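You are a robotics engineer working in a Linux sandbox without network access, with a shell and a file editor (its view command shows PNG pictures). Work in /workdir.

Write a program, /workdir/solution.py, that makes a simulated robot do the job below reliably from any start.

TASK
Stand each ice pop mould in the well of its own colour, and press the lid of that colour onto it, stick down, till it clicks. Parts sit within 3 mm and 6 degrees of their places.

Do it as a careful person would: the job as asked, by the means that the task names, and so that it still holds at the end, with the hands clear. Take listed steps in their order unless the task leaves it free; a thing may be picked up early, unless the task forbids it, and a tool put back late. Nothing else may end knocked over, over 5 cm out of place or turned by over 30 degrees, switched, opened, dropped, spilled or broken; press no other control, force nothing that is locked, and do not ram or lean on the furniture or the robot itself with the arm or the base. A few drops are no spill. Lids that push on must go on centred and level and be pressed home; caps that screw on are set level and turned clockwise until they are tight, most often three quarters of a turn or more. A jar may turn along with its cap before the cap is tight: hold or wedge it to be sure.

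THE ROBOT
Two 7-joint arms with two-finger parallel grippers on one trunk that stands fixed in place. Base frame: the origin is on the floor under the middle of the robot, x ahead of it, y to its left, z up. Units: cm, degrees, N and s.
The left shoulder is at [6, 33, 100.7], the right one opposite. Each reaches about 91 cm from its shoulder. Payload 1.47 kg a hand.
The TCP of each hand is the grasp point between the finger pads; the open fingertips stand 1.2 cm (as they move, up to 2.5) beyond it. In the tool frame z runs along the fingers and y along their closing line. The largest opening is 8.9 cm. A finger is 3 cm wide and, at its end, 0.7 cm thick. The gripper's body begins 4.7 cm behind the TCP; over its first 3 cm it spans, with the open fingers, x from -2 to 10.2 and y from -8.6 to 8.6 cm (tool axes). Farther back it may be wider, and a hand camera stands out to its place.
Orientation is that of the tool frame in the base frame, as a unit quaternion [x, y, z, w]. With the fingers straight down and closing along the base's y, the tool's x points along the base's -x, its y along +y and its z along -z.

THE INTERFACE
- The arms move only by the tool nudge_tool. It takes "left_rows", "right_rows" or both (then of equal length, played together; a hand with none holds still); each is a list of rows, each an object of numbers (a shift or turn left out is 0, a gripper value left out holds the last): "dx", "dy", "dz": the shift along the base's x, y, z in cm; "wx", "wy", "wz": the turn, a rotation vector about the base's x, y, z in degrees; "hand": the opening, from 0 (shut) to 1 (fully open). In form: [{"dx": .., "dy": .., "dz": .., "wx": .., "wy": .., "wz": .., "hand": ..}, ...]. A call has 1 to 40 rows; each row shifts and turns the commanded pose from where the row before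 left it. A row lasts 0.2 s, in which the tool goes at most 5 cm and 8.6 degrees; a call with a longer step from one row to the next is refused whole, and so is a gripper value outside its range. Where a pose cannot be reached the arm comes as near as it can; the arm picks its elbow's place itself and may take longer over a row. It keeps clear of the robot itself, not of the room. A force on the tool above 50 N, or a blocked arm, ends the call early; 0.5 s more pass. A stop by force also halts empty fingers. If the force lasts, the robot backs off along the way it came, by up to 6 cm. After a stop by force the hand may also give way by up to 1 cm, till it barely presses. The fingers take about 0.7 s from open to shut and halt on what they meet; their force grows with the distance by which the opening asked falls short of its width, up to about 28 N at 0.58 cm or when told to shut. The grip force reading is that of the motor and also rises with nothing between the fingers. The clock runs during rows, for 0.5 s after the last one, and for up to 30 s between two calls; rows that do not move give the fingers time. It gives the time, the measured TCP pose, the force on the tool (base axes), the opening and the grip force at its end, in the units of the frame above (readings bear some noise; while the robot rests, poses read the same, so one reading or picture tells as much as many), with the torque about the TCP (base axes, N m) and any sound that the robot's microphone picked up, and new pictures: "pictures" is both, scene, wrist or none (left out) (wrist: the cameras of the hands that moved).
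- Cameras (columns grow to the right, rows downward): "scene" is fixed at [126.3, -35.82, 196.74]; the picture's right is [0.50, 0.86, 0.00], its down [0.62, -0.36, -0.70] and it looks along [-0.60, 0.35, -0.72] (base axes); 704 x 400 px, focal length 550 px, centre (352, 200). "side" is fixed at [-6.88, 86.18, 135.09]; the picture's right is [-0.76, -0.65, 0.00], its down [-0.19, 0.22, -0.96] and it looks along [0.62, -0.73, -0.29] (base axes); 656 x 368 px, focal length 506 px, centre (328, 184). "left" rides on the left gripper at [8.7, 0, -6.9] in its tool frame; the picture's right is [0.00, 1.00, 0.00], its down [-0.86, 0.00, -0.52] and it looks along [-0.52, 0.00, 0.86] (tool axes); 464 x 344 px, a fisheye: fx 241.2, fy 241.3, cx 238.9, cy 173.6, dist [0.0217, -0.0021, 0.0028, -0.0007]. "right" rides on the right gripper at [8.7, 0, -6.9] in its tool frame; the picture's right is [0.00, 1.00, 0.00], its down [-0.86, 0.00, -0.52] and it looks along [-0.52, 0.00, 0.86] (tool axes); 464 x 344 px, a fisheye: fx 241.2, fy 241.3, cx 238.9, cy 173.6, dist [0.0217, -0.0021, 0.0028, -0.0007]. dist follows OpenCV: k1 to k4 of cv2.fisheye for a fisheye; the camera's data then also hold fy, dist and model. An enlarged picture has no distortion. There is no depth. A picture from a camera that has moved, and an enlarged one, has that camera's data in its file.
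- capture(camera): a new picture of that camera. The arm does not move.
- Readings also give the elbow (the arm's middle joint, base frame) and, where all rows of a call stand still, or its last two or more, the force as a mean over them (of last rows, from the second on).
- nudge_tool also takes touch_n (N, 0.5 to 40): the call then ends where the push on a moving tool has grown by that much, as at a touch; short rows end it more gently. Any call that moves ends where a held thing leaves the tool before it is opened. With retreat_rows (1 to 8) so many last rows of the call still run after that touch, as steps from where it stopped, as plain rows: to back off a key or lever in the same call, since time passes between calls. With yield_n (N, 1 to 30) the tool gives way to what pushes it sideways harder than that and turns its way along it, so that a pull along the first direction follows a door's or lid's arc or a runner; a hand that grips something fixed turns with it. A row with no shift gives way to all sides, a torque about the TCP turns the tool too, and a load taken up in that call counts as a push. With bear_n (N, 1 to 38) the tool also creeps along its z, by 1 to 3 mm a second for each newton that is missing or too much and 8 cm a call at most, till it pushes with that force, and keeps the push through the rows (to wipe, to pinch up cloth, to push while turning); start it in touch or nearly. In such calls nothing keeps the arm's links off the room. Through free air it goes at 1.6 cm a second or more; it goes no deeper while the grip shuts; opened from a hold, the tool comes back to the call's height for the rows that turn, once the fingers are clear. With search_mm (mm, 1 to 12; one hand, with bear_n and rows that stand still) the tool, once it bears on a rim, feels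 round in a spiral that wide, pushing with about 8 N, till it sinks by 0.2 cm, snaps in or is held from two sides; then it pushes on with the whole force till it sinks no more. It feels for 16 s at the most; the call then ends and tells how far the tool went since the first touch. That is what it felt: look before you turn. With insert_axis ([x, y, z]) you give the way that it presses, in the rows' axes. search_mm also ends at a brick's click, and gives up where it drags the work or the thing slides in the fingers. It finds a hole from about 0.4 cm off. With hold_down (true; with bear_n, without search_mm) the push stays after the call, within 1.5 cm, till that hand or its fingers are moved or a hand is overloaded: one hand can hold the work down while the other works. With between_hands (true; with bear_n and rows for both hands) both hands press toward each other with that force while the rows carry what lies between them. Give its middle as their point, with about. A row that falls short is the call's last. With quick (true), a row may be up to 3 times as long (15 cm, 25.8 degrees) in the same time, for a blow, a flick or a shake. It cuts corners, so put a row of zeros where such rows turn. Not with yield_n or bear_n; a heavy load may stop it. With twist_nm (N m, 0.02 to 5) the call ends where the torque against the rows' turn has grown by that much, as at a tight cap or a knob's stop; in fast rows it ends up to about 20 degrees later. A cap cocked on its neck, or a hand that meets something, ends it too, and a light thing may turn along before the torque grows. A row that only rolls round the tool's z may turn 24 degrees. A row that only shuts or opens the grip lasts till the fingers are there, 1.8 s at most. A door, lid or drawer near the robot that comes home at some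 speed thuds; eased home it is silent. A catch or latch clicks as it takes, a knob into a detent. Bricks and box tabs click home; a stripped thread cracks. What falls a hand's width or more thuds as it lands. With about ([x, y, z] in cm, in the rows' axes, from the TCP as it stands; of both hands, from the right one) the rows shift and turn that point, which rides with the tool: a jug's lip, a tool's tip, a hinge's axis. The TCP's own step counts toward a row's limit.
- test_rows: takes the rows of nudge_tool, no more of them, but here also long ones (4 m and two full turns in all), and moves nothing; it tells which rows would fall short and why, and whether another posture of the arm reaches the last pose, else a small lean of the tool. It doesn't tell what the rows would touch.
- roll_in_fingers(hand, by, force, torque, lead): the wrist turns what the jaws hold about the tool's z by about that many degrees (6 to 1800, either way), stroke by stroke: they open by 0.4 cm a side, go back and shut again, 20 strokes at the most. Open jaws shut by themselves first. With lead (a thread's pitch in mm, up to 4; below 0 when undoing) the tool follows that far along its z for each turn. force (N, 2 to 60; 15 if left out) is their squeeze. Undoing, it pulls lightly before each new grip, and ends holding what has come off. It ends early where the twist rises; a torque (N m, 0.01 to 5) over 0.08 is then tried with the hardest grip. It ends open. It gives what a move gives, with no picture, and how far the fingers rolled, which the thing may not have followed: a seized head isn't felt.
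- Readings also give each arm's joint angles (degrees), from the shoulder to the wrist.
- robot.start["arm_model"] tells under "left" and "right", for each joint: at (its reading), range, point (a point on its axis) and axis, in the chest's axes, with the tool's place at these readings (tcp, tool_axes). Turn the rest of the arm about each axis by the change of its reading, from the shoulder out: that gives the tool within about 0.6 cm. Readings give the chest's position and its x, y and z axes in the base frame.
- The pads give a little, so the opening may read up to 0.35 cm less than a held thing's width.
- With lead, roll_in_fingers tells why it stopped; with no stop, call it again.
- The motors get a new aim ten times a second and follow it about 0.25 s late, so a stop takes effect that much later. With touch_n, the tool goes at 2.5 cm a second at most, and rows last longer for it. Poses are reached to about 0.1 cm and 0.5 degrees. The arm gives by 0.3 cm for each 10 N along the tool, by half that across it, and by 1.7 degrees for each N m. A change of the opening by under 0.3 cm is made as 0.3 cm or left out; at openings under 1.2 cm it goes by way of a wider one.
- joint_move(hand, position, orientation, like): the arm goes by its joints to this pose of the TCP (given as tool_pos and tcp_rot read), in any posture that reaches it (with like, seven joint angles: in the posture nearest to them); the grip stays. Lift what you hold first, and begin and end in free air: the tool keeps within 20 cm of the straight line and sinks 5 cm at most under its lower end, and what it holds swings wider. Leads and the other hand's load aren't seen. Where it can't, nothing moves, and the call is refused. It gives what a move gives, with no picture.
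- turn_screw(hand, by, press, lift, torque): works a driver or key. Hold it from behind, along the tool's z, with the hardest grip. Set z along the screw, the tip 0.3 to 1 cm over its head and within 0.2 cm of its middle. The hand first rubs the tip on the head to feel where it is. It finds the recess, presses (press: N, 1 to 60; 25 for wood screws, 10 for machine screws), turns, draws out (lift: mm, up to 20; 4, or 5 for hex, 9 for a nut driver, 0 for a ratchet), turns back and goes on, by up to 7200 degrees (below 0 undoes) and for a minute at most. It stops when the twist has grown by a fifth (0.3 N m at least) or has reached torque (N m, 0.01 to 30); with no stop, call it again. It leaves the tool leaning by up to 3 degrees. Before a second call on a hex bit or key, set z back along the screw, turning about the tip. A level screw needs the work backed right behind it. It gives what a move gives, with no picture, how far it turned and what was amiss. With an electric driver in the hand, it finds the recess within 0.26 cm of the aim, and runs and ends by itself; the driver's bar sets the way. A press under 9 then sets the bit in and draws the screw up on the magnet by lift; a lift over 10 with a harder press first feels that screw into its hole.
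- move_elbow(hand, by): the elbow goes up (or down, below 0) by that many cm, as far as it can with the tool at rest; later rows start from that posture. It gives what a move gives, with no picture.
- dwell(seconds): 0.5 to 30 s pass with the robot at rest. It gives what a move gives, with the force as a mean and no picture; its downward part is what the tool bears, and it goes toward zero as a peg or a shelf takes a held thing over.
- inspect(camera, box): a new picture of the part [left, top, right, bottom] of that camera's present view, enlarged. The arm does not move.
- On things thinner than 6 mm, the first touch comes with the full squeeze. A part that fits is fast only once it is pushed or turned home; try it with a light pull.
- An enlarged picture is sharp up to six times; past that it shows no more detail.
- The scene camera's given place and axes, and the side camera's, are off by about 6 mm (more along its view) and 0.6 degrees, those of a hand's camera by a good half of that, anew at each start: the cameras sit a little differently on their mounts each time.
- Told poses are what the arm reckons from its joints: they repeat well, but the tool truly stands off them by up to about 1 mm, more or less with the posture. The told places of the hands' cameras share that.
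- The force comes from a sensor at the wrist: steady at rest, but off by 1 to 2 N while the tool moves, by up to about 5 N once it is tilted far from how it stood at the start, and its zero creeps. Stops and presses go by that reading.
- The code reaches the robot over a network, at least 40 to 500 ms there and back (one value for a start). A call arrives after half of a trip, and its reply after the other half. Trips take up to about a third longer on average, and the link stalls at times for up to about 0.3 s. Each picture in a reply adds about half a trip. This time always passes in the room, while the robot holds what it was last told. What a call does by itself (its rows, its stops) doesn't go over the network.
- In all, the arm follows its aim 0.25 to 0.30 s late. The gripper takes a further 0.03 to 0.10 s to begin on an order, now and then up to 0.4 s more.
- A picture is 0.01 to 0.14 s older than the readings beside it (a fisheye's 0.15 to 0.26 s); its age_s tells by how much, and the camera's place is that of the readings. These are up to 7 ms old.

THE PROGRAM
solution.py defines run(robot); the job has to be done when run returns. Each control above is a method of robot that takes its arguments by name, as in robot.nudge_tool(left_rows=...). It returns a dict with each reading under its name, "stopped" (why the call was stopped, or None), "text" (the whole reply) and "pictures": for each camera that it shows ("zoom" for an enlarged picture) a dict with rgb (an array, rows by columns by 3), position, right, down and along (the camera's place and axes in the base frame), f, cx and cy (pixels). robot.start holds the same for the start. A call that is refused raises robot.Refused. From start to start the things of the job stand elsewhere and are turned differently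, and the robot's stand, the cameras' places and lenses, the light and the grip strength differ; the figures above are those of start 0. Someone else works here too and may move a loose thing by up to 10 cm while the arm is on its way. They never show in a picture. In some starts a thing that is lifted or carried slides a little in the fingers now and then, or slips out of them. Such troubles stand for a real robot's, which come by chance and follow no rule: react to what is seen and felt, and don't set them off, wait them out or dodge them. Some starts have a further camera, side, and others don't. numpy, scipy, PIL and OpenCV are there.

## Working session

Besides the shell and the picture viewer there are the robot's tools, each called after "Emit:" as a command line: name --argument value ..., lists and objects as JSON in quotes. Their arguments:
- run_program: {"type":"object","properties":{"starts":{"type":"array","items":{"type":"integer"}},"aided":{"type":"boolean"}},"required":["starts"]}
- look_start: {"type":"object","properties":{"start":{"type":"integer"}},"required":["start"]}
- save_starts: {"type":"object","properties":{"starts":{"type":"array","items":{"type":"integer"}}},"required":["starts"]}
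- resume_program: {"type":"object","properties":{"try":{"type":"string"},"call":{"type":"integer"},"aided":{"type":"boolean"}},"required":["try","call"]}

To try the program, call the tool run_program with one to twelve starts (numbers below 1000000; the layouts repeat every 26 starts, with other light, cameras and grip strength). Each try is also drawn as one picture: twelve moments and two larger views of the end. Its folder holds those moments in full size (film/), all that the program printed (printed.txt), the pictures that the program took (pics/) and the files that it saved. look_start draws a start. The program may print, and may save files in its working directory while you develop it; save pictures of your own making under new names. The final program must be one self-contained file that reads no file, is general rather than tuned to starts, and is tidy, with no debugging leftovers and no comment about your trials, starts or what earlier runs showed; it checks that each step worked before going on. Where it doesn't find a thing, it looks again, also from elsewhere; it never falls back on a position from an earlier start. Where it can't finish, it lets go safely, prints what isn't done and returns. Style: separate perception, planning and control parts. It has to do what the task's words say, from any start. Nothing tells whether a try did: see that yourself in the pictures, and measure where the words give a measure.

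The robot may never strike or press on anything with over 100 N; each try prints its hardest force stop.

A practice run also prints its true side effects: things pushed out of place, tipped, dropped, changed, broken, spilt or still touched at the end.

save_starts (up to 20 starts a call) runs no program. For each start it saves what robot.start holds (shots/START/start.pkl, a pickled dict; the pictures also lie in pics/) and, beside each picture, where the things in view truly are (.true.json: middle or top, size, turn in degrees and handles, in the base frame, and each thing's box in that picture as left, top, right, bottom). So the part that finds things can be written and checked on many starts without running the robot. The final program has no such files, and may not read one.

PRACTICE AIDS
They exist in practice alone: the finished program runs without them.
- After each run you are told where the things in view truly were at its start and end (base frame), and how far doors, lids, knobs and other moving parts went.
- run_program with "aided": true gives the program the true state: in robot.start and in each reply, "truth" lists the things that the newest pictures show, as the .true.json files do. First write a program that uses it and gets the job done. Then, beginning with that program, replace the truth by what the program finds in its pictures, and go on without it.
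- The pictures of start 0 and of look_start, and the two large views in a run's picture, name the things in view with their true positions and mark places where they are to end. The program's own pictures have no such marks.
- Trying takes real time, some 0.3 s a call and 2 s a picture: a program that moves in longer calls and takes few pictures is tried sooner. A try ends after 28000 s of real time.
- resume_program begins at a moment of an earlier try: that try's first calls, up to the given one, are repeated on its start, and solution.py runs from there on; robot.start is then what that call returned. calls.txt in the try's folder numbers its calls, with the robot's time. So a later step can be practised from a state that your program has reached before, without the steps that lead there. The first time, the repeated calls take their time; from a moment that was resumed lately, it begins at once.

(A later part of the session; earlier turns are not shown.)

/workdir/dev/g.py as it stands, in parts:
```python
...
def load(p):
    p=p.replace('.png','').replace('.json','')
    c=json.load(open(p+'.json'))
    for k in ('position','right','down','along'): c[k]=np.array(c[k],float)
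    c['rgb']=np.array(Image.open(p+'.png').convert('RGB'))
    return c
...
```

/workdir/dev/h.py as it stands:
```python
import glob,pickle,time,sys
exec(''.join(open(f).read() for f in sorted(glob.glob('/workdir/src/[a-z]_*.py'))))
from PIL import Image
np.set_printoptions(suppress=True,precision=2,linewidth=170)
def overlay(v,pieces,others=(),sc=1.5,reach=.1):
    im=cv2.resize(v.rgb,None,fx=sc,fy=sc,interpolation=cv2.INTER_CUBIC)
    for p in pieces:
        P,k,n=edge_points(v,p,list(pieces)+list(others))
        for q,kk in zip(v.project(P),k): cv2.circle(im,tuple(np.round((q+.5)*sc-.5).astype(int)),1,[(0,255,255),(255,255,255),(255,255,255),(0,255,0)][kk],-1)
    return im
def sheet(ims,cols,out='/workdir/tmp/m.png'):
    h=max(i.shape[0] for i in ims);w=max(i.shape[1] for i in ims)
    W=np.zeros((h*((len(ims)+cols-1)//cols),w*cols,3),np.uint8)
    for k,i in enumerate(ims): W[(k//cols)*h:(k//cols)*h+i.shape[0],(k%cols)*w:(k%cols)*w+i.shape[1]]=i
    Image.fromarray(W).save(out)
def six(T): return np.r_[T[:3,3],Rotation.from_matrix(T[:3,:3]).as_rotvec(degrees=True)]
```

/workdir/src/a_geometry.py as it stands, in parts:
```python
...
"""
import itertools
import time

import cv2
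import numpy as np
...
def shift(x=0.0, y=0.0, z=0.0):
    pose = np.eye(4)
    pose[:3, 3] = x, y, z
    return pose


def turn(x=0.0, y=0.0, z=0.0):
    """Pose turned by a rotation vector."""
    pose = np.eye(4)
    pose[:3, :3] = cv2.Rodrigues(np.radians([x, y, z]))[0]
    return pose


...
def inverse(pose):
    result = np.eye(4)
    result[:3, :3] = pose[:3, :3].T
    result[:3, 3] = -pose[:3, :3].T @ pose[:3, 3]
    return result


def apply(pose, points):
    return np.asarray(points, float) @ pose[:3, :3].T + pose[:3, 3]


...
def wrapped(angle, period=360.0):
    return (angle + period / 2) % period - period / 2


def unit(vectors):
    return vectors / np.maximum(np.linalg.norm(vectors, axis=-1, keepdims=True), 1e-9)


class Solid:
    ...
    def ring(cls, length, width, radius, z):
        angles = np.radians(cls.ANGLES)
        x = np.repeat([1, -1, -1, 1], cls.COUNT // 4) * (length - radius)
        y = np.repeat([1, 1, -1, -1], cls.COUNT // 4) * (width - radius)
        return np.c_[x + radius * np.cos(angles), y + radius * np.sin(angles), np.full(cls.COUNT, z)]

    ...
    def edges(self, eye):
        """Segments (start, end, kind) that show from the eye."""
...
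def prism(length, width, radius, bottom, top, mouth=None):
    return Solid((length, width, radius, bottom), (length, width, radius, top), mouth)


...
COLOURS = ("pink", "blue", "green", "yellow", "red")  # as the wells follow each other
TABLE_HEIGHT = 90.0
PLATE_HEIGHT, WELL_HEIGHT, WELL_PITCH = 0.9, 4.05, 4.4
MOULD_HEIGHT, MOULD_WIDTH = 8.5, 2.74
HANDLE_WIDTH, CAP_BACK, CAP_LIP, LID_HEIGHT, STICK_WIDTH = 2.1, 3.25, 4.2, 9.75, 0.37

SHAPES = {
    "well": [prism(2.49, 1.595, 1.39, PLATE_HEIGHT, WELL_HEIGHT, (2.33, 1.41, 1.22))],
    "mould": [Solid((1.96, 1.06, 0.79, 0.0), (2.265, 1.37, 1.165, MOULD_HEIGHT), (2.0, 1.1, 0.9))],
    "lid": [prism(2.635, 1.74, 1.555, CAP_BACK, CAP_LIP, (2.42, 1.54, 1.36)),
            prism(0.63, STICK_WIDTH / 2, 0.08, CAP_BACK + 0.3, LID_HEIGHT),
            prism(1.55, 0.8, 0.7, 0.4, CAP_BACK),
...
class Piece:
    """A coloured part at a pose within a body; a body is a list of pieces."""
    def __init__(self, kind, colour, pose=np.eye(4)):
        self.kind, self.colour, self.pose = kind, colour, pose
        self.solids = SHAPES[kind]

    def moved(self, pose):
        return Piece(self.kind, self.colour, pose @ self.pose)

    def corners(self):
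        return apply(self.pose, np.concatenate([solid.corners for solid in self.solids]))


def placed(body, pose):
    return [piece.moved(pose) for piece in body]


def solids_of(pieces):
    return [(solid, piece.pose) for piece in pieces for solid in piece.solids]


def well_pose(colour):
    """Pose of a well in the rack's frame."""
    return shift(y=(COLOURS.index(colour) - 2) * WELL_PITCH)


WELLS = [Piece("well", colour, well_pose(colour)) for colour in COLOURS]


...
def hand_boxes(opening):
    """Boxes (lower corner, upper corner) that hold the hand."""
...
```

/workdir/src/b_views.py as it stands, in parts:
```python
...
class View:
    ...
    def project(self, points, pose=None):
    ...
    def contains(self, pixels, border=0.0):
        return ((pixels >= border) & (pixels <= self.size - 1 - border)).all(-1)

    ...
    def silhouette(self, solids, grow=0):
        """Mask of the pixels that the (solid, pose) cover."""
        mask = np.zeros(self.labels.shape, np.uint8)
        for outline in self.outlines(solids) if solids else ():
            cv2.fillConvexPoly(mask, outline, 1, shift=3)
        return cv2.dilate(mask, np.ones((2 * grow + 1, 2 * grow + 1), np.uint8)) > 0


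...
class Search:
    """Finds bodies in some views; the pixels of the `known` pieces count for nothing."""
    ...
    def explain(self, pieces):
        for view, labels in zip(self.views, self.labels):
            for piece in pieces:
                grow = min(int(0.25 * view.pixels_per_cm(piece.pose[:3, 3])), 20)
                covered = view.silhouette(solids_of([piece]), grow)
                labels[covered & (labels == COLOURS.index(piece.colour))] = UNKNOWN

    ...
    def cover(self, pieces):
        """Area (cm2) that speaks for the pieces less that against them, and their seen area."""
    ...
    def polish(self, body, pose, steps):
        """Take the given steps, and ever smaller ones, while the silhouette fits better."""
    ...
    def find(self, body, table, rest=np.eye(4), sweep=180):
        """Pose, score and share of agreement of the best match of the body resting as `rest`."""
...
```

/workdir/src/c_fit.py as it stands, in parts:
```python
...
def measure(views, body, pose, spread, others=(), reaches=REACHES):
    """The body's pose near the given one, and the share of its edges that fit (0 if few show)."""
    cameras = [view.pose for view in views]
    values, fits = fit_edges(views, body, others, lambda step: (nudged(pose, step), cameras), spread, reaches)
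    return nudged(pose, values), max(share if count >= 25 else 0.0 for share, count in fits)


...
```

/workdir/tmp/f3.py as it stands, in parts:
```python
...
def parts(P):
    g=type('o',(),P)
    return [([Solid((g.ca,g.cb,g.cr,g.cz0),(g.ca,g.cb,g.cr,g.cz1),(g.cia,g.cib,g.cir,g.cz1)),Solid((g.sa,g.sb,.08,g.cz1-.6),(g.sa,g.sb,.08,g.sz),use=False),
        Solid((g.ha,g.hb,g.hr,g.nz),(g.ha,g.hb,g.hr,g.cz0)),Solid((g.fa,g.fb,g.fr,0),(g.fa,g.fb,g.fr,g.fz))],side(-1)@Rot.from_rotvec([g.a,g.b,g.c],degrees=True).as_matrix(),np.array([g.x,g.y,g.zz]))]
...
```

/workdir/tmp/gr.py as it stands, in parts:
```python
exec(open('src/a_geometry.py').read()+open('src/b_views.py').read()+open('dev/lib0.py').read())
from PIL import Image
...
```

View /workdir/tmp/m.png

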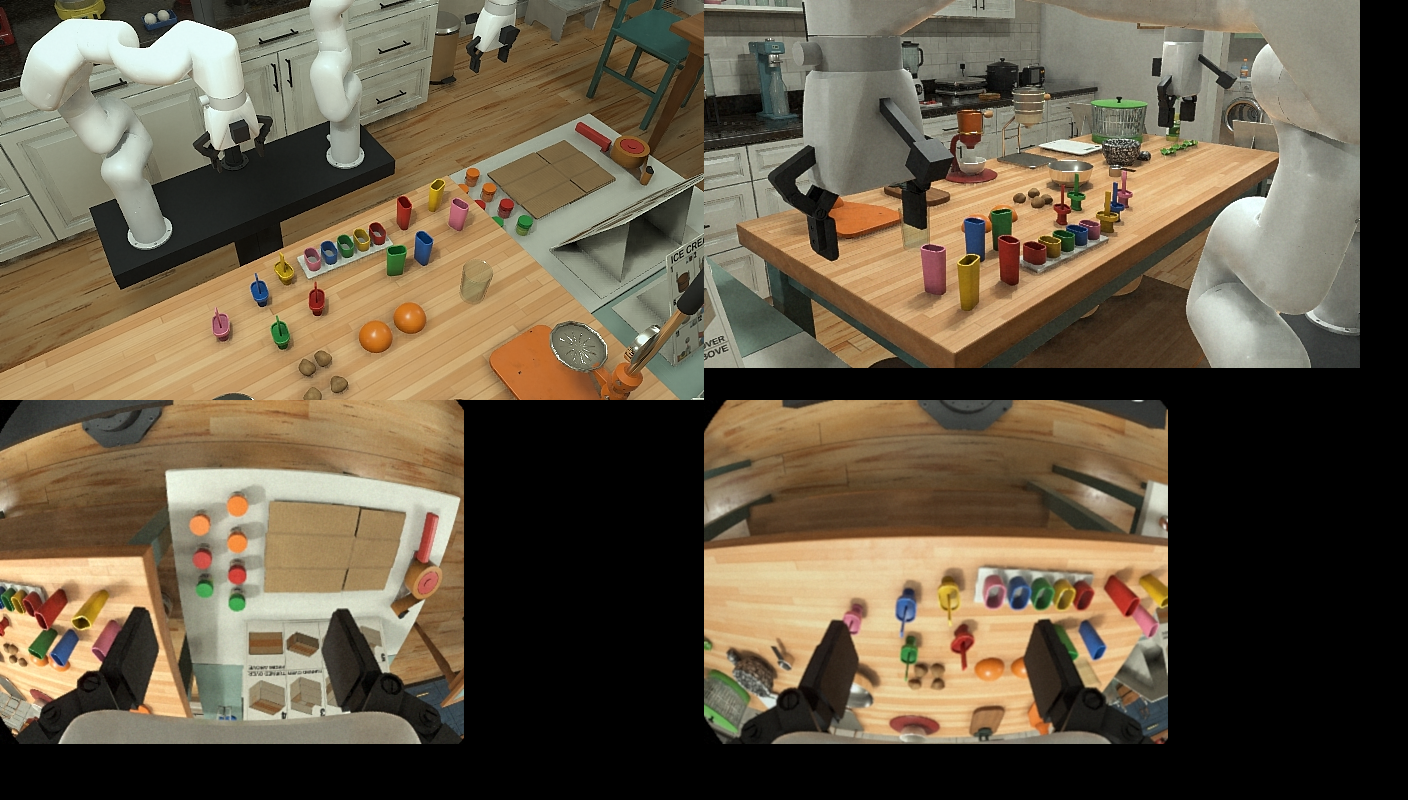

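```bash
cd /workdir; cat runs/007_start0/printed.txt | cut -c1-330 | head -70; ls runs/007_start0 runs/007_start0/film; tail -5 runs/007_start0/calls.txt | cut -c1-200; cat runs/008_start0/printed.txt | cut -c1-400; cat tmp/t.py | head -60
```

```text
left jm [ 59.54  34.89 108.  ] err [-0.01  0.01  0.  ] [0.11 0.02 0.07] None [-3.1, 11.8, 1.3, 83.8, -0.4, 84.5, 13.7] [-0.3, 0.0, 0.2] 3.6s
left grip 0.5 4.48 0.1 [-0.2, -0.1, 0.1] None
left go [59.54 34.89 98.3 ] err [ 0.05 -0.04 -0.03] [0.11 0.02 0.07] None [-3.1, 12.2, 1.2, 99.2, -0.4, 68.6, 13.8] [0.0, 0.0, -0.2]
left grip 0 2.77 27.7 [0.0, -0.1, -0.2] None
left go [ 59.54  34.89 110.  ] err [-0.08  0.04 -0.03] [-0.23 -0.03  0.19] None [-3.1, 12.3, 1.1, 79.9, -0.1, 87.8, 13.6] [0.1, 0.0, -0.7]
left go [ 51.9   -2.62 109.8 ] err [0.01 0.09 0.06] [ 0.    0.11 -0.23] None [25.8, 24.5, 17.8, 63.8, -7.3, 92.8, 37.4] [0.2, 0.2, -0.1]
left go [ 51.9   -2.62 103.3 ] err [-0.02 -0.06 -0.01] [-0.12 -0.11 -0.23] None [24.3, 21.8, 17.6, 78.8, -6.5, 80.3, 37.6] [-0.5, -0.3, 0.5]
left go [51.9  -2.62 98.8 ] err [ 0.08 -0.02  0.46] [0.   0.   0.35] stopped in row 9 (left hand): the force on the tool changed by as much as was asked; the commanded pose now lies on the row's line, as far along as the tool got [24.0, 22.0, 17.3, 85.0, -6.6, 74.0, 38.1] [-0.5, -0.1, 0.7]
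    ["left joints allow a turn about the tool's z of: [240.0, -140.0]", "stopped in row 9 (left hand): the force on the tool changed by as much as was asked; the commanded pose now lies on the row's line, as far along as the tool got"] stopped in row 9 (left hand): the force on the tool changed by as much as was asked; the comma
left grip 0.36 3.19 0.0 [-0.1, 0.0, -0.1] None
left go [ 51.9   -2.62 108.8 ] err [ 0.    0.03 -0.08] [ 0.    0.   -0.11] None [25.6, 23.6, 17.4, 67.1, -6.9, 90.3, 37.4] [0.2, -0.3, -0.1]
left go [ 48  15 115] err [-0.08 -0.04  0.08] [-0.12 -0.11 -0.11] None [11.9, -2.1, 10.9, 88.9, 0.5, 93.0, 18.6] [-0.1, -0.5, -0.2]
left jm [ 52  10 112] err [0.02 0.07 0.  ] [-0.11 -0.    0.11] None [-1.5, 4.0, -1.1, 121.0, 88.8, 92.1, -124.9] [-0.3, -0.1, -0.4] 4.1s
left grip 0.45 4.0 0.2 [-0.3, 0.0, -0.2] None
right jm [ 58.25 -28.07 108.  ] err [ 0.07 -0.04  0.04] [0.13 0.09 0.07] None [16.2, 9.8, -12.3, 86.5, 2.2, 83.9, 23.4] [0.0, 0.4, -0.1] 4.4s
right grip 0.25 2.21 0.0 [-0.1, 0.2, 0.3] None
right go [ 58.25 -28.07  98.7 ] err [-0.    0.03 -0.12] [ 0.02  0.11 -0.39] None [16.2, 10.1, -11.7, 101.6, 2.3, 68.6, 23.8] [-0.1, 0.2, 0.2]
right grip 0 0.45 25.6 [0.0, 0.2, 0.3] None
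right go [ 58.25 -28.07 110.  ] err [-0.04 -0.06 -0.02] [ 0.09 -0.13  0.2 ] None [15.4, 10.0, -11.5, 83.1, 2.1, 87.0, 23.4] [0.1, 0.2, -0.4]
right go [ 52 -25 117] err [-0.02  0.02  0.09] [-0.36 -0.05  0.2 ] None [18.7, 1.6, -8.8, 81.4, -0.1, 97.0, 29.4] [-0.2, 0.8, -0.1]
right jm [ 52  -5 112] err [ 0.06 -0.04  0.02] [-0.06 -0.06  0.06] None [9.6, 4.3, -5.0, 120.5, 92.9, 86.4, -125.0] [-0.1, 0.5, -0.2] 4.5s
left go [ 52.    3.1 112. ] err [-0.07 -0.05  0.  ] [-0.11  0.11 -0.  ] None [3.8, 4.5, 3.9, 120.4, 94.3, 83.6, -125.0] [-0.4, -0.1, -0.2]
left grip 0 1.96 28.5 [0.9, 0.1, -0.4] None
[-0.6, 0.2, 0.0] [0.05, 0.01, 0.07]
right grip 0.25 2.21 0.0 [0.0, 0.7, -0.1] None
right go [ 52 -16 112] err [-0.08 -0.06  0.01] [-0.06 -0.06 -0.17] None [0.8, 5.1, -12.3, 119.5, 84.3, 99.8, -125.2] [0.0, 1.0, -0.4]
right go [ 48 -22 116] err [ 0.05  0.01 -0.11] [-0.    0.   -0.23] None [-4.0, -1.7, -16.7, 121.3, 78.9, 107.5, -121.4] [0.3, 0.8, -0.5]
left go [ 52   5 118] err [ 0.12 -0.03 -0.04] [-0.11  0.11 -0.  ] None [2.4, 0.3, 2.5, 116.6, 92.3, 85.6, -116.8] [-0.3, -0.2, -0.4]
left jm [ 48   5 117] err [ 0.05 -0.03  0.03] [0.01 0.23 0.12] None [31.3, 10.4, 2.8, 70.4, -0.4, 99.4, 30.0] [0.1, -0.1, -0.2] 4.4s
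left go [ 51.9   -2.62 109.8 ] err [-0.07 -0.01 -0.05] [-0.   -0.11 -0.34] None [34.7, 23.4, 4.6, 64.7, -1.9, 91.8, 34.3] [0.4, -0.3, -0.8]
left go [ 51.9   -2.62 103.8 ] err [-0.05  0.02  0.06] [-0.12 -0.22  0.12] None [34.3, 20.9, 4.6, 78.1, -1.7, 80.9, 34.9] [-0.1, -0.1, -0.4]
left go [ 51.9   -2.62 101.8 ] err [ 0.03 -0.04  0.83] [-0.   -0.11  0.12] stopped in row 10 (left hand): the force on the tool changed by as much as was asked; the commanded pose now lies on the row's line, as far along as the tool got [34.2, 21.0, 4.6, 80.0, -1.7, 78.9, 34.9] [-0.3, -0.2, 0.9]
    ["left joints allow a turn about the tool's z of: [220.0, -150.0]", "stopped in row 10 (left hand): the force on the tool changed by as much as was asked; the commanded pose now lies on the row's line, as far along as the tool got"] stopped in row 10 (left hand): the force on the tool changed by as much as was asked; the com
10 [ 51.96  -2.7  102.59] [-1.3, 0.6, 10.6] 2.13
    ["left joints allow a turn about the tool's z of: [220.0, -150.0]"] None
15 [ 51.94  -2.68 102.58] [-1.3, 1.0, 14.5] 2.13
    ["left joints allow a turn about the tool's z of: [220.0, -150.0]"] None
20 [ 51.98  -2.67 102.55] [-3.1, 1.4, 19.4] 2.13
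    ["left joints allow a turn about the tool's z of: [220.0, -150.0]"] None
25 [ 52.03  -2.71 102.52] [-4.8, 2.6, 24.3] 2.13
    ["left joints allow a turn about the tool's z of: [220.0, -150.0]"] None
30 [ 52.05  -2.73 102.4 ] [-5.3, 3.1, 30.2] 2.16
    ["left joints allow a turn about the tool's z of: [220.0, -150.0]", 'heard: snap'] None
36 [ 52.08  -2.74 102.39] [-6.5, 4.1, 35.4] 2.16
    ["left joints allow a turn about the tool's z of: [220.0, -150.0]"] None
left grip 0.35 3.16 0.1 [0.2, -0.2, -0.1] None
left go [ 51.9   -2.62 108.8 ] err [-0.24  0.11 -2.94] [ 0.95  0.88 -0.23] None [34.3, 22.5, 4.9, 72.2, -2.0, 86.7, 34.6] [-0.2, 0.0, -0.2]
runs/007_start0:
calls.txt
film
film.png
pics
printed.txt
shots.pkl
solution.py

runs/007_start0/film:
00_0s.png
01_11s.png
02_17s.png
03_28s.png
04_33s.png
05_46s.png
06_55s.png
07_65s.png
08_73s.png
09_85s.png
10_91s.png
11_101s.png
47 95.6 s nudge_tool
48 97.8 s nudge_tool
49 99.2 s nudge_tool
50 99.6 s inspect
51 100.3 s inspect
[52.07, -2.73, 102.39] [0.999, -0.034, 0.011, 0.007] [-6.5, 4.1, 35.4]
still [52.07, -2.74, 102.39] [0.999, -0.034, 0.011, 0.007] [-6.7, 4.1, 35.3] 2.16 1.2 []
open [52.09, -2.75, 102.45] [0.999, -0.034, 0.009, 0.005] [-0.2, -0.1, 0.2] 3.16 2.3 []
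still [52.09, -2.75, 102.47] [0.999, -0.034, 0.009, 0.005] [-0.2, -0.2, 0.3] 3.16 1.1 []
up [51.87, -2.61, 105.94] [0.999, -0.035, 0.001, 0.001] [0.0, -0.2, 0.4] 3.16 1.6 []
still [51.88, -2.59, 105.9] [0.999, -0.034, 0.001, 0.001] [0.0, -0.2, -0.2] 3.16 1.3 []
up [51.87, -2.58, 107.98] [0.999, -0.035, 0.001, 0.001] [-0.3, -0.1, -0.3] 3.16 1.5 []
{'stopped': None, 'text': 'left hand would fall short: row 1 (row 1: the arm is stretched; short by 22.6 cm and 0.0 degrees; no clear posture reaches the last pose from here)', 'left hand would fall short': 'row 1 (row 1: the arm is stretched; short by 22.6 cm and 0.0 degrees; no clear posture reaches the last pose from here)', 'pictures': {}}
exec(open('dev/h.py').read())
S=pickle.load(open('runs/005_start0/shots.pkl','rb'))
print(CAMERA.round(4))
M={}
for h in HANDS:
    V=[View(s) for s in S if s['tag']=='well' and s['hand']==h]
    t=time.time(); m,r,q=calibrate(V,shift(52.3,6.4,90)@turn(z=-6),[]); print(h,six(m),six(r),q,time.time()-t)
M={'right':nudged(np.eye(4),[.129,-.077,-.058,.305,.075,.419]),'left':nudged(np.eye(4),[-.154,.512,-.26,.62,-.215,-.282])}
for tag,c,p0 in(('lid','pink',shift(58.254,-28.073,90)@turn(z=-19.65)),('mould','pink',shift(59.545,34.887,90)@turn(z=15.44))):
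  for s in S:
    if s['tag']==tag:
        p,q=measure([View(s,M[s['hand']])],[Piece(tag,c)],nudged(p0,[.3,-.2,.1,0,0,8]),[1,1,.5,.2,.2,15]); print(tag,six(inverse(p0)@p),round(q,2))
A={s['tag']:s for s in pickle.load(open('runs/007_start0/shots.pkl','rb'))}
ims=[]
for tag,kind,g,o in(('heldm','mould',shift(z=8.3)@turn(y=180),2.75),('mw','mould',shift(z=8.3)@turn(y=180),2.75),('heldl','lid',shift(z=8.7)@turn(y=180),.4),('hr','lid',shift(z=8.7)@turn(y=180),.4),('hl3','lid',shift(z=.6),2.1),('lm','lid',shift(z=.6),2.1),('lm2','lid',shift(z=.6),2.1),('lm3','lid',shift(z=.6),2.1)):
    s=A[tag]; tool=camera_pose(s)@inverse(CAMERA); v=View(s,M[s['hand']],hand_screens(tool,o))
    oth=placed(WELLS,shift(52.537,6.175,90)@turn(z=-4.13))+([Piece('mould','pink',shift(51.9,-2.62,90.95)@turn(z=-4.13))] if kind=='lid' else [])
    p,q=measure([v],[Piece(kind,'pink',inverse(g))],tool,[.5,.2,.5,2,5,2],oth); print(tag,six(inverse(tool)@p),round(q,2))
    ims.append(overlay(v,[Piece(kind,'pink',p@inverse(g))],oth,1.0))
sheet(ims,4)
```

```bash
cd /workdir
cat > src/d_arm.py <<'E'


# =============================================================================
# Planning: the arms' kinematics
# =============================================================================

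class Arm:
    """Kinematics of one arm, for many postures at a time."""

    def __init__(self, start, side):
        model = start["arm_model"][side]
        chest = shift(*start["chest position"])
        chest[:3, :3] = np.array(start["chest axes"]).T
        self.rest, self.limits = np.array(model["at"]), np.array(model["range"])
        self.points, self.axes = apply(chest, model["point"]), unit(np.array(model["axis"]) @ chest[:3, :3].T)
        self.tool = shift(*apply(chest, model["tcp"]))
        self.tool[:3, :3] = Rotation.from_matrix(chest[:3, :3] @ np.array(model["tool_axes"]).T).as_matrix()
        self.shoulder = self.points[0]

    def forward(self, joints):
        """Tool poses of the postures, and a point on each joint's axis and its direction."""
        joints = np.atleast_2d(joints)
        poses, points, axes = np.tile(np.eye(4), (len(joints), 1, 1)), [], []
        for point, axis, angles in zip(self.points, self.axes, np.radians(joints - self.rest).T):
            points.append(poses[:, :3, :3] @ point + poses[:, :3, 3])
            axes.append(poses[:, :3, :3] @ axis)
            cross, angles = np.cross(np.eye(3), axis), angles[:, None, None]
            link = np.tile(np.eye(4), (len(joints), 1, 1))
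            link[:, :3, :3] += np.sin(angles) * cross + (1 - np.cos(angles)) * (cross @ cross)
            link[:, :3, 3] = point - link[:, :3, :3] @ point
            poses = poses @ link
        return poses @ self.tool, np.stack(points, 1), np.stack(axes, 1)

    def solve(self, poses):
        """Postures with the elbow straight up that reach the poses, and their strain."""
        poses = np.reshape(poses, (-1, 4, 4))
        wrist = poses[:, :3, 3] - 25 * poses[:, :3, 2] - self.shoulder
        joints = np.tile([0.0, 15, 0, 80, 0, 80, 0], (len(poses), 1))
        joints[:, 0] = np.degrees(np.arctan2(wrist[:, 1], wrist[:, 0])) * np.sign(self.axes[0, 2])
        for _ in range(28):
            tools, points, axes = self.forward(joints)
            twist = Rotation.from_matrix(poses[:, :3, :3] @ tools[:, :3, :3].transpose(0, 2, 1)).as_rotvec()
            roll = (twist * axes[:, 6]).sum(1)
            error = np.c_[(poses[:, :3, 3] - tools[:, :3, 3]) / 30, twist]
            jacobian = np.concatenate([np.cross(axes, tools[:, None, :3, 3] - points) / 30, axes], 2)
            jacobian[:, 2] = 0
            normal = jacobian.transpose(0, 2, 1) @ jacobian + 1e-3 * np.eye(6)
            step = (jacobian @ np.linalg.solve(normal, error[..., None]))[..., 0]
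            step *= np.minimum(1, 0.35 / np.maximum(np.abs(step[:, :6]).max(1, keepdims=True), 1e-9))
            step[np.abs(roll) > 0.8] = np.eye(7)[6] * roll[np.abs(roll) > 0.8, None]
            joints += np.degrees(step)
            joints[:, 3] = np.clip(joints[:, 3], 30, 175)
        joints[:, 6] = wrapped(joints[:, 6])
        return joints, np.where(np.linalg.norm(error, axis=1) < 2e-3, self.strain(joints), np.inf)

    def strain(self, joints):
        """0 for an easy posture, more near a limit, a stretched elbow or a straight wrist."""
        to_limit = np.minimum(joints - self.limits[:, 0], self.limits[:, 1] - joints).min(1)
        slack = np.stack([(to_limit - 10) / 30, (joints[:, 3] - 42) / 25, (joints[:, 5] - 15) / 25,
                          (135 - np.abs(joints[:, 4])) / 30, (joints[:, 1] + 50) / 30])
        return np.where(slack.min(0) < 0, np.inf, (np.maximum(1 - slack, 0) ** 2).sum(0))
E
cat > tmp/a.py <<'E'
exec(open('dev/h.py').read())
s=pickle.load(open('shots/0/start.pkl','rb'))
for side in HANDS:
    a=Arm(s,side)
    rng=np.random.default_rng(0)
    q=np.array([0,15,0,85,0,80,0])+rng.uniform(-1,1,(500,7))*[50,30,0,35,95,50,160]
    P=a.forward(q)[0]
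    t=time.time(); j,c=a.solve(P); print(time.time()-t,np.isfinite(c).mean(),(np.abs(j-q).max(1)<1).mean(),np.isfinite(a.strain(q)).mean())
    bad=np.abs(j-q).max(1)>1
    print(np.c_[q,j][bad][:6].round())
    print(a.forward([s[side+'_joint angles']])[0][0],s[side+'_tool_pos'])
E
python tmp/a.py
```

```text
0.06425023078918457 1.0 1.0 1.0
[]
[[ -1.    -0.     0.    34.4 ]
 [ -0.     1.     0.    61.31]
 [ -0.     0.    -1.   116.6 ]
 [  0.     0.     0.     1.  ]] [34.34, 61.31, 116.58]
0.06698727607727051 1.0 1.0 1.0
[]
[[ -1.    -0.     0.    37.48]
 [ -0.     1.    -0.   -11.31]
 [ -0.    -0.    -1.   118.15]
 [  0.     0.     0.     1.  ]] [37.49, -11.33, 118.17]
```

```bash
cd /workdir; ls runs/007_start0/pics | head -12; cat runs/007_start0/pics/$(ls runs/007_start0/pics | grep zoom | grep json | head -1); echo; head -12 runs/007_start0/calls.txt; df -h . | tail -1; du -sh runs/007_start0/*; python - <<'E'
import pickle
for i in range(20):
    s=pickle.load(open(f'shots/{i}/start.pkl','rb'))
    print(i,s['left_tool_pos'],s['right_tool_pos'],s['chest position'],s['left_tcp_rot'],list(s['pictures']))
E
```

```text
000_left.json
000_left.png
000_right.json
000_right.png
000_scene.json
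000_scene.png
000_side.json
000_side.png
008_zoom.json
008_zoom.png
012_zoom.json
012_zoom.png
{"position": [67.89, 37.3, 117.0], "right": [0.2671, -0.9637, 0.0035], "down": [-0.8262, -0.2271, 0.5156], "along": [-0.4961, -0.1406, -0.8568], "f": 452.5, "cx": 231.6, "cy": 157.6, "age_s": 0.242}
1 3.6 s joint_move
2 5.1 s nudge_tool
3 10.0 s nudge_tool
4 11.4 s nudge_tool
5 13.1 s nudge_tool
6 13.5 s inspect
7 16.7 s nudge_tool
8 18.1 s nudge_tool
9 18.5 s inspect
10 21.7 s nudge_tool
11 23.5 s nudge_tool
12 25.1 s nudge_tool
/dev/vda        252G  1.6G   80G   2% /
4.0K	runs/007_start0/calls.txt
3.6M	runs/007_start0/film
1.6M	runs/007_start0/film.png
5.7M	runs/007_start0/pics
8.0K	runs/007_start0/printed.txt
7.4M	runs/007_start0/shots.pkl
8.0K	runs/007_start0/solution.py
0 [34.34, 61.31, 116.58] [37.49, -11.33, 118.17] [0.0, 0.02, 100.7] [0.0, 1.0, 0.0, 0.0] ['scene', 'right', 'left', 'side']
1 [31.91, 3.04, 115.57] [35.07, -30.2, 116.98] [-0.02, 0.0, 100.69] [0.0, 1.0, 0.0, 0.0] ['scene', 'right', 'left', 'side']
2 [34.35, 61.34, 119.65] [37.43, -11.51, 123.99] [-0.0, -0.0, 100.7] [-0.001, 1.0, 0.0, 0.001] ['scene', 'right', 'left', 'side']
3 [34.89, 17.75, 124.72] [37.28, -12.06, 117.79] [-0.01, 0.0, 100.71] [0.0, 1.0, 0.0, 0.0] ['scene', 'right', 'left', 'side']
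4 [36.25, 14.9, 114.7] [32.74, -21.42, 117.95] [0.0, 0.01, 100.7] [-0.001, 1.0, 0.0, 0.0] ['scene', 'right', 'left', 'side']
5 [42.64, 49.17, 120.77] [28.86, -26.52, 123.23] [0.01, 0.02, 100.7] [0.0, 1.0, 0.0, 0.0] ['scene', 'right', 'left', 'side']
6 [37.3, 11.88, 119.46] [34.91, -17.68, 117.89] [0.01, -0.0, 100.69] [-0.001, 1.0, 0.001, -0.001] ['scene', 'right', 'left', 'side']
7 [42.36, 49.74, 116.86] [35.47, -29.76, 114.83] [0.0, -0.01, 100.71] [0.001, 1.0, 0.0, 0.0] ['scene', 'right', 'left', 'side']
8 [47.03, 64.34, 112.85] [33.9, -19.67, 124.75] [0.02, -0.02, 100.7] [-0.002, 1.0, 0.001, 0.001] ['scene', 'right', 'left', 'side']
9 [37.43, 11.52, 118.67] [34.31, -18.94, 119.59] [-0.01, 0.01, 100.71] [0.0, 1.0, 0.0, 0.0] ['scene', 'right', 'left', 'side']
10 [35.86, 15.83, 117.9] [34.69, -18.19, 115.63] [0.0, 0.0, 100.7] [-0.001, 1.0, 0.0, 0.0] ['scene', 'right', 'left', 'side']
11 [41.4, 51.76, 116.45] [28.65, -26.64, 122.28] [0.0, -0.02, 100.69] [0.0, 1.0, 0.0, 0.0] ['scene', 'right', 'left', 'side']
12 [37.7, 10.49, 118.03] [32.89, -21.35, 123.0] [-0.02, 0.0, 100.69] [0.0, 1.0, 0.0, 0.0] ['scene', 'right', 'left', 'side']
13 [46.38, 65.19, 112.76] [36.07, -15.25, 122.75] [0.02, -0.02, 100.7] [0.0, 1.0, 0.0, 0.0] ['scene', 'right', 'left', 'side']
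14 [42.01, 50.48, 115.54] [33.39, -32.08, 116.66] [0.02, -0.0, 100.7] [0.0, 1.0, -0.001, -0.001] ['scene', 'right', 'left', 'side']
15 [36.52, 13.97, 124.87] [35.83, -15.7, 125.08] [0.0, -0.02, 100.7] [0.002, 1.0, 0.0, 0.002] ['scene', 'right', 'left', 'side']
16 [43.43, 47.24, 121.96] [30.03, -25.1, 122.94] [-0.0, 0.0, 100.7] [0.0, 1.0, 0.0, 0.0] ['scene', 'right', 'left', 'side']
17 [39.42, 55.03, 119.8] [30.4, -64.8, 116.88] [0.01, 0.01, 100.69] [0.0, 1.0, 0.0, 0.0] ['scene', 'right', 'left', 'side']
18 [34.73, 18.15, 118.52] [35.64, -16.25, 121.55] [-0.0, 0.01, 100.69] [0.0, 1.0, 0.0, 0.0] ['scene', 'right', 'left', 'side']
19 [38.46, 56.44, 115.13] [31.67, -63.72, 116.94] [-0.01, -0.0, 100.71] [0.0, 1.0, 0.0, 0.0] ['scene', 'right', 'left', 'side']
```

```bash
cd /workdir; git init -q 2>/dev/null; printf 'runs/\nshots/\ntmp/\npics/\nstart0/\n' > .gitignore
git mv -k src/d_arm.py src/e_arm.py 2>/dev/null; [ -f src/d_arm.py ] && mv src/d_arm.py src/e_arm.py
python - <<'E'
import re
p='src/a_geometry.py'; s=open(p).read()
s=s.replace("import itertools\nimport time\n","import itertools\nimport time\nfrom collections import Counter, namedtuple\n")
s=s.replace('''PLATE_HEIGHT, WELL_HEIGHT, WELL_PITCH = 0.9, 4.05, 4.4
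''','''PLATE_HEIGHT, WELL_HEIGHT, WELL_PITCH = 0.95, 4.05, 4.4
''')
s=s.replace('''HANDLE_WIDTH, CAP_BACK, CAP_LIP, LID_HEIGHT, STICK_WIDTH = 2.1, 3.25, 4.2, 9.75, 0.37
''','''HANDLE_WIDTH, CAP_BACK, CAP_LIP, LID_HEIGHT, STICK_WIDTH = 2.1, 3.25, 4.2, 9.75, 0.37
LID_TOUCH, LID_HOME = 3.77, 3.55  # the mould's rim along the lid's z, at first touch and clicked home
''')
s=s.replace('''        self.solids = SHAPES[kind]

''','''        self.solids, self.part = SHAPES[kind], (kind, colour)

''')
s=s.replace('''    def corners(self):
        return apply(self.pose, np.concatenate([solid.corners for solid in self.solids]))
''','''    def corners(self):
        return apply(self.pose, np.concatenate([solid.corners for solid in self.solids]))

    def middle(self):
        corners = self.corners()
        return (corners.min(0) + corners.max(0)) / 2
''')
s=s.replace('''WELLS = [Piece("well", colour, well_pose(colour)) for colour in COLOURS]
''','''def resting(kind, tilt, spin=0.0):
    """Pose of a part, tipped over by the tilt, that rests on z = 0 with its middle over the origin."""
    piece = Piece(kind, None, turn(x=tilt) @ turn(z=spin))
    return shift(*-piece.middle()[:2], -piece.corners()[:, 2].min()) @ piece.pose


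WELLS = [Piece("well", colour, well_pose(colour)) for colour in COLOURS]
PLATE = prism(3.6, 11.6, 0.3, 0.0, PLATE_HEIGHT)
PARTS = list(itertools.product(("mould", "lid"), COLOURS))
# How the parts come to rest on the table; standing is the first.
RESTS = {"mould": [resting("mould", *way) for way in ((0,), (88,), (88, 90), (180,))],
         "lid": [resting("lid", *way) for way in ((0,), (78,), (105,), (77, 90), (110, 90))]}
''')
open(p,'w').write(s)
E
cat > src/d_scene.py <<'E'


# =============================================================================
# Perception: where everything is
# =============================================================================

FOUND, MEASURED = 0.35, 0.4  # least share of a silhouette, and of edges, that has to fit


def refine(view, body, pose, spread, others):
    """Measure a body that may be well off the given pose: by its silhouette, then by its edges."""
    steps = np.diag(np.minimum(np.array(spread) / 2, [0.4] * 3 + [5] * 3))
    rough = Search([view], others).polish(body, pose, steps[np.array(spread) > [0.3] * 3 + [3] * 3])
    return max((measure([view], body, start, spread, others) for start in (pose, rough)), key=lambda fit: fit[1])


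class Scene:
    """What is known of the table: the rack, the parts in place in it and the loose parts."""

    def __init__(self):
        self.rack = None
        self.seated = set()
        self.loose = {}
        self.zone = None  # outline of the area where the job's things stood, free of other things

    @property
    def table(self):
        return TABLE_HEIGHT if self.rack is None else self.rack[2, 3]

    @staticmethod
    def in_rack(part):
        """The part at its place, in the rack's frame."""
        kind, colour = part
        pose = well_pose(colour) @ shift(z=PLATE_HEIGHT)
        return Piece(kind, colour, pose if kind == "mould" else pose @ shift(z=MOULD_HEIGHT + LID_HOME) @ turn(x=180))

    def seat(self, part):
        return self.in_rack(part).moved(self.rack)

    def rack_body(self):
        return WELLS + [self.in_rack(part) for part in PARTS if part in self.seated]

    def pieces(self, but=()):
        known = [] if self.rack is None else placed(self.rack_body(), self.rack)
        return [piece for piece in known + list(self.loose.values()) if piece.part not in but]

    def find_rack(self, views):
        pose, _, share = Search(views).find(self.rack_body(), self.table, sweep=360)
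        if share > FOUND:
            self.rack = pose
        return share > FOUND

    def find_parts(self, views, wanted):
        """Look for the wanted parts at their places and all over the table; returns those not found."""
        search, self.loose, missing = Search(views, placed(WELLS, self.rack)), {}, []
        for part in wanted:
            kind, colour = part
            best, (score, area) = self.seat(part), search.cover([self.seat(part)])
            at_seat = score > 0.15 * area and (kind == "mould" or ("mould", colour) in self.seated)
            share = 1.0 if at_seat and part in self.seated else 0.0
            score = score if at_seat else 0.0
            for index, rest in enumerate(RESTS[kind]):
                if share > 0.65:
                    break
                pose, rival, agreement = search.find([Piece(*part)], self.table, rest, 360 if index else 180)
                if rival > score and agreement > FOUND:
                    best, score, share, at_seat = Piece(*part, pose), rival, agreement, False
            if at_seat and (kind == "mould" or part in self.seated):
                self.seated.add(part)
            else:
                self.seated.discard(part)
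                if score > 0:
                    self.loose[part] = best
                else:
                    missing.append(part)
                    continue
            search.explain([best])
        return missing

    def mark_zone(self):
        corners = np.concatenate([piece.corners() for piece in self.pieces()])
        self.zone = cv2.convexHull(corners[:, :2].astype(np.float32))

    def gone(self, view):
        """The parts where the view shows bare table."""
        covered = view.silhouette(view.screens, 2)
        result = []
        for piece in self.pieces():
            if view.contains(view.project(piece.corners())).all():
                labels = view.labels[view.silhouette(solids_of([piece])) & ~covered]
                if len(labels) > 60 and (labels == WOOD).mean() > 0.6:
                    result.append(piece.part)
        return result

    def measure_loose(self, view, part):
        """Correct a loose part's pose; returns whether it was seen."""
        piece = self.loose[part]
        frame = shift(*piece.middle())
        standing = piece.pose[2, 2] > 0.99
        spread = [1.0, 1.0, 0.1, 0.3, 0.3, 15] if standing else [1.0, 1.0, 0.25, 8, 8, 15]
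        body = [piece.moved(inverse(frame))]
        frame, share = refine(view, body, frame, spread, self.pieces(but=[part]))
        if share > MEASURED:
            self.loose[part] = body[0].moved(frame)
        return share > MEASURED

    def measure_rack(self, view, others):
        """Correct the rack's pose; returns whether it was seen."""
        others = others + [piece for piece in self.pieces() if piece.kind != "well"]
        pose, share = measure([view], WELLS, self.rack, [0.4, 0.4, 0.03, 0.02, 0.02, 1.0], others)
        if share > MEASURED:
            self.rack = pose
        return share > MEASURED

    def measure_seated(self, view, part, others):
        """The pose of a part that is in its place, or None."""
        piece = self.seat(part)
        frame = self.seat(("mould", piece.colour)).pose @ shift(z=MOULD_HEIGHT)
        body = [piece.moved(inverse(frame))]
        frame, share = measure([view], body, frame, [0.3, 0.3, 0.08, 1.0, 1.0, 5], others + self.pieces(but=[part]))
        return frame @ body[0].pose if share > MEASURED else None


def measure_load(view, tool, load, others):
    """The piece in the fingers, in the tool's frame, or None if it isn't seen there."""
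    pose, share = refine(view, [load], tool, [0.5, 0.1, 0.5, 1.5, 8, 2.5], others)
    return load.moved(inverse(tool) @ pose) if share > MEASURED else None
E
cat > src/f_room.py <<'E'


# =============================================================================
# Planning: keeping clear
# =============================================================================

def surface_points(solids, spacing=0.5):
    """Points spread over the solids' surfaces."""
    points = []
    for solid in solids:
        lower, upper = (np.r_[ring, ring[:1]] for ring in (solid.lower, solid.upper))
        around = np.r_[0, np.cumsum(np.linalg.norm(np.diff(upper, axis=0), axis=1))]
        marks = np.arange(0, around[-1], spacing)
        lower, upper = (np.stack([np.interp(marks, around, axis) for axis in ring.T], 1) for ring in (lower, upper))
        shares = np.linspace(0, 1, int((upper[0, 2] - lower[0, 2]) / spacing) + 2)
        points += [lower + share * (upper - lower) for share in shares]
        points += [(ring + ring.mean(0)) / 2 for ring in (lower, upper)]
    return np.concatenate(points)


SURFACES = {kind: surface_points(solids) for kind, solids in SHAPES.items()}
BOUNDS = {kind: np.array([(solid.corners.min(0), solid.corners.max(0)) for solid in solids])
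          for kind, solids in SHAPES.items()}
PLATE_SURFACE = surface_points([PLATE])
BOX_CORNERS = np.array(list(itertools.product((0, 1), repeat=3)))


def corners_of(boxes):
    return boxes[:, BOX_CORNERS, [0, 1, 2]].reshape(-1, 3)


def hand_points(tool, opening):
    """Points spread over a hand's surface."""
    points = []
    for low, high in hand_boxes(opening):
        grid = np.stack(np.meshgrid(*[np.linspace(a, b, int((b - a) / 1.2) + 2) for a, b in zip(low, high)]), -1)
        points.append(grid[((grid == low) | (grid == high)).any(-1)])
    return apply(tool, np.concatenate(points))


def distance_to_points(boxes, pose, points, limit=3.0):
    """Least distance of the posed boxes from the points (below zero: they overlap), up to the limit."""
    local = (points - pose[:3, 3]) @ pose[:3, :3]
    local = local[((local > boxes[:, 0].min(0) - limit) & (local < boxes[:, 1].max(0) + limit)).all(1), None]
    return np.maximum(boxes[:, 0] - local, local - boxes[:, 1]).max(2).min(initial=limit)


class Obstacles:
    """The table, the known parts and the unknown things that stand beyond them."""
    CLUTTER_HEIGHT = 11.5

    def __init__(self, scene, but=(), extra=np.zeros((0, 3))):
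        self.table = scene.table
        self.far_edge = 0.0 if scene.zone is None else scene.zone[:, 0, 0].max() + 2.0
        points = [apply(piece.pose, SURFACES[piece.kind]) for piece in scene.pieces(but)]
        if scene.rack is not None and ("rack", None) not in but:
            points.append(apply(scene.rack, PLATE_SURFACE))
        self.points = np.concatenate(points + [extra])

    def ceiling(self, pose):
        """The height above which nothing stands near the pose."""
        near = np.linalg.norm(self.points[:, :2] - pose[:2, 3], axis=1) < 14
        return self.points[near & (self.points[:, 2] < self.table + 15), 2].max(initial=self.table + 10)

    def hand_clearance(self, tools, opening):
        boxes = hand_boxes(opening)
        lowest = (np.array(tools)[:, 2] @ np.c_[corners_of(boxes), np.ones(8 * len(boxes))].T).min()
        return min([lowest - self.table] + [distance_to_points(boxes, tool, self.points) for tool in tools])

    def load_clearance(self, tools, load):
        return min(distance_to_points(BOUNDS[load.kind], tool @ load.pose, self.points) for tool in tools)

    def intrusion(self, tools, opening, load=None):
        """How far the hand or its load reaches in among the unknown things."""
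        corners = corners_of(hand_boxes(opening))
        corners = corners if load is None else np.r_[corners, load.corners()]
        points = np.concatenate([apply(tool, corners) for tool in tools])
        return max(np.minimum(points[:, 0] - self.far_edge, 2 * (self.table + self.CLUTTER_HEIGHT - points[:, 2])).max(), 0)

    def passage(self, tools, opening, load=None):
        """Least clearance of a hand and its load that pass through free air."""
        clearance = self.hand_clearance(tools, opening)
        if load is not None:
            lowest = min(load.moved(tool).corners()[:, 2].min() for tool in tools)
            clearance = min(clearance, self.load_clearance(tools, load), lowest - self.table)
        return clearance
E
```

```text
(no output)
```

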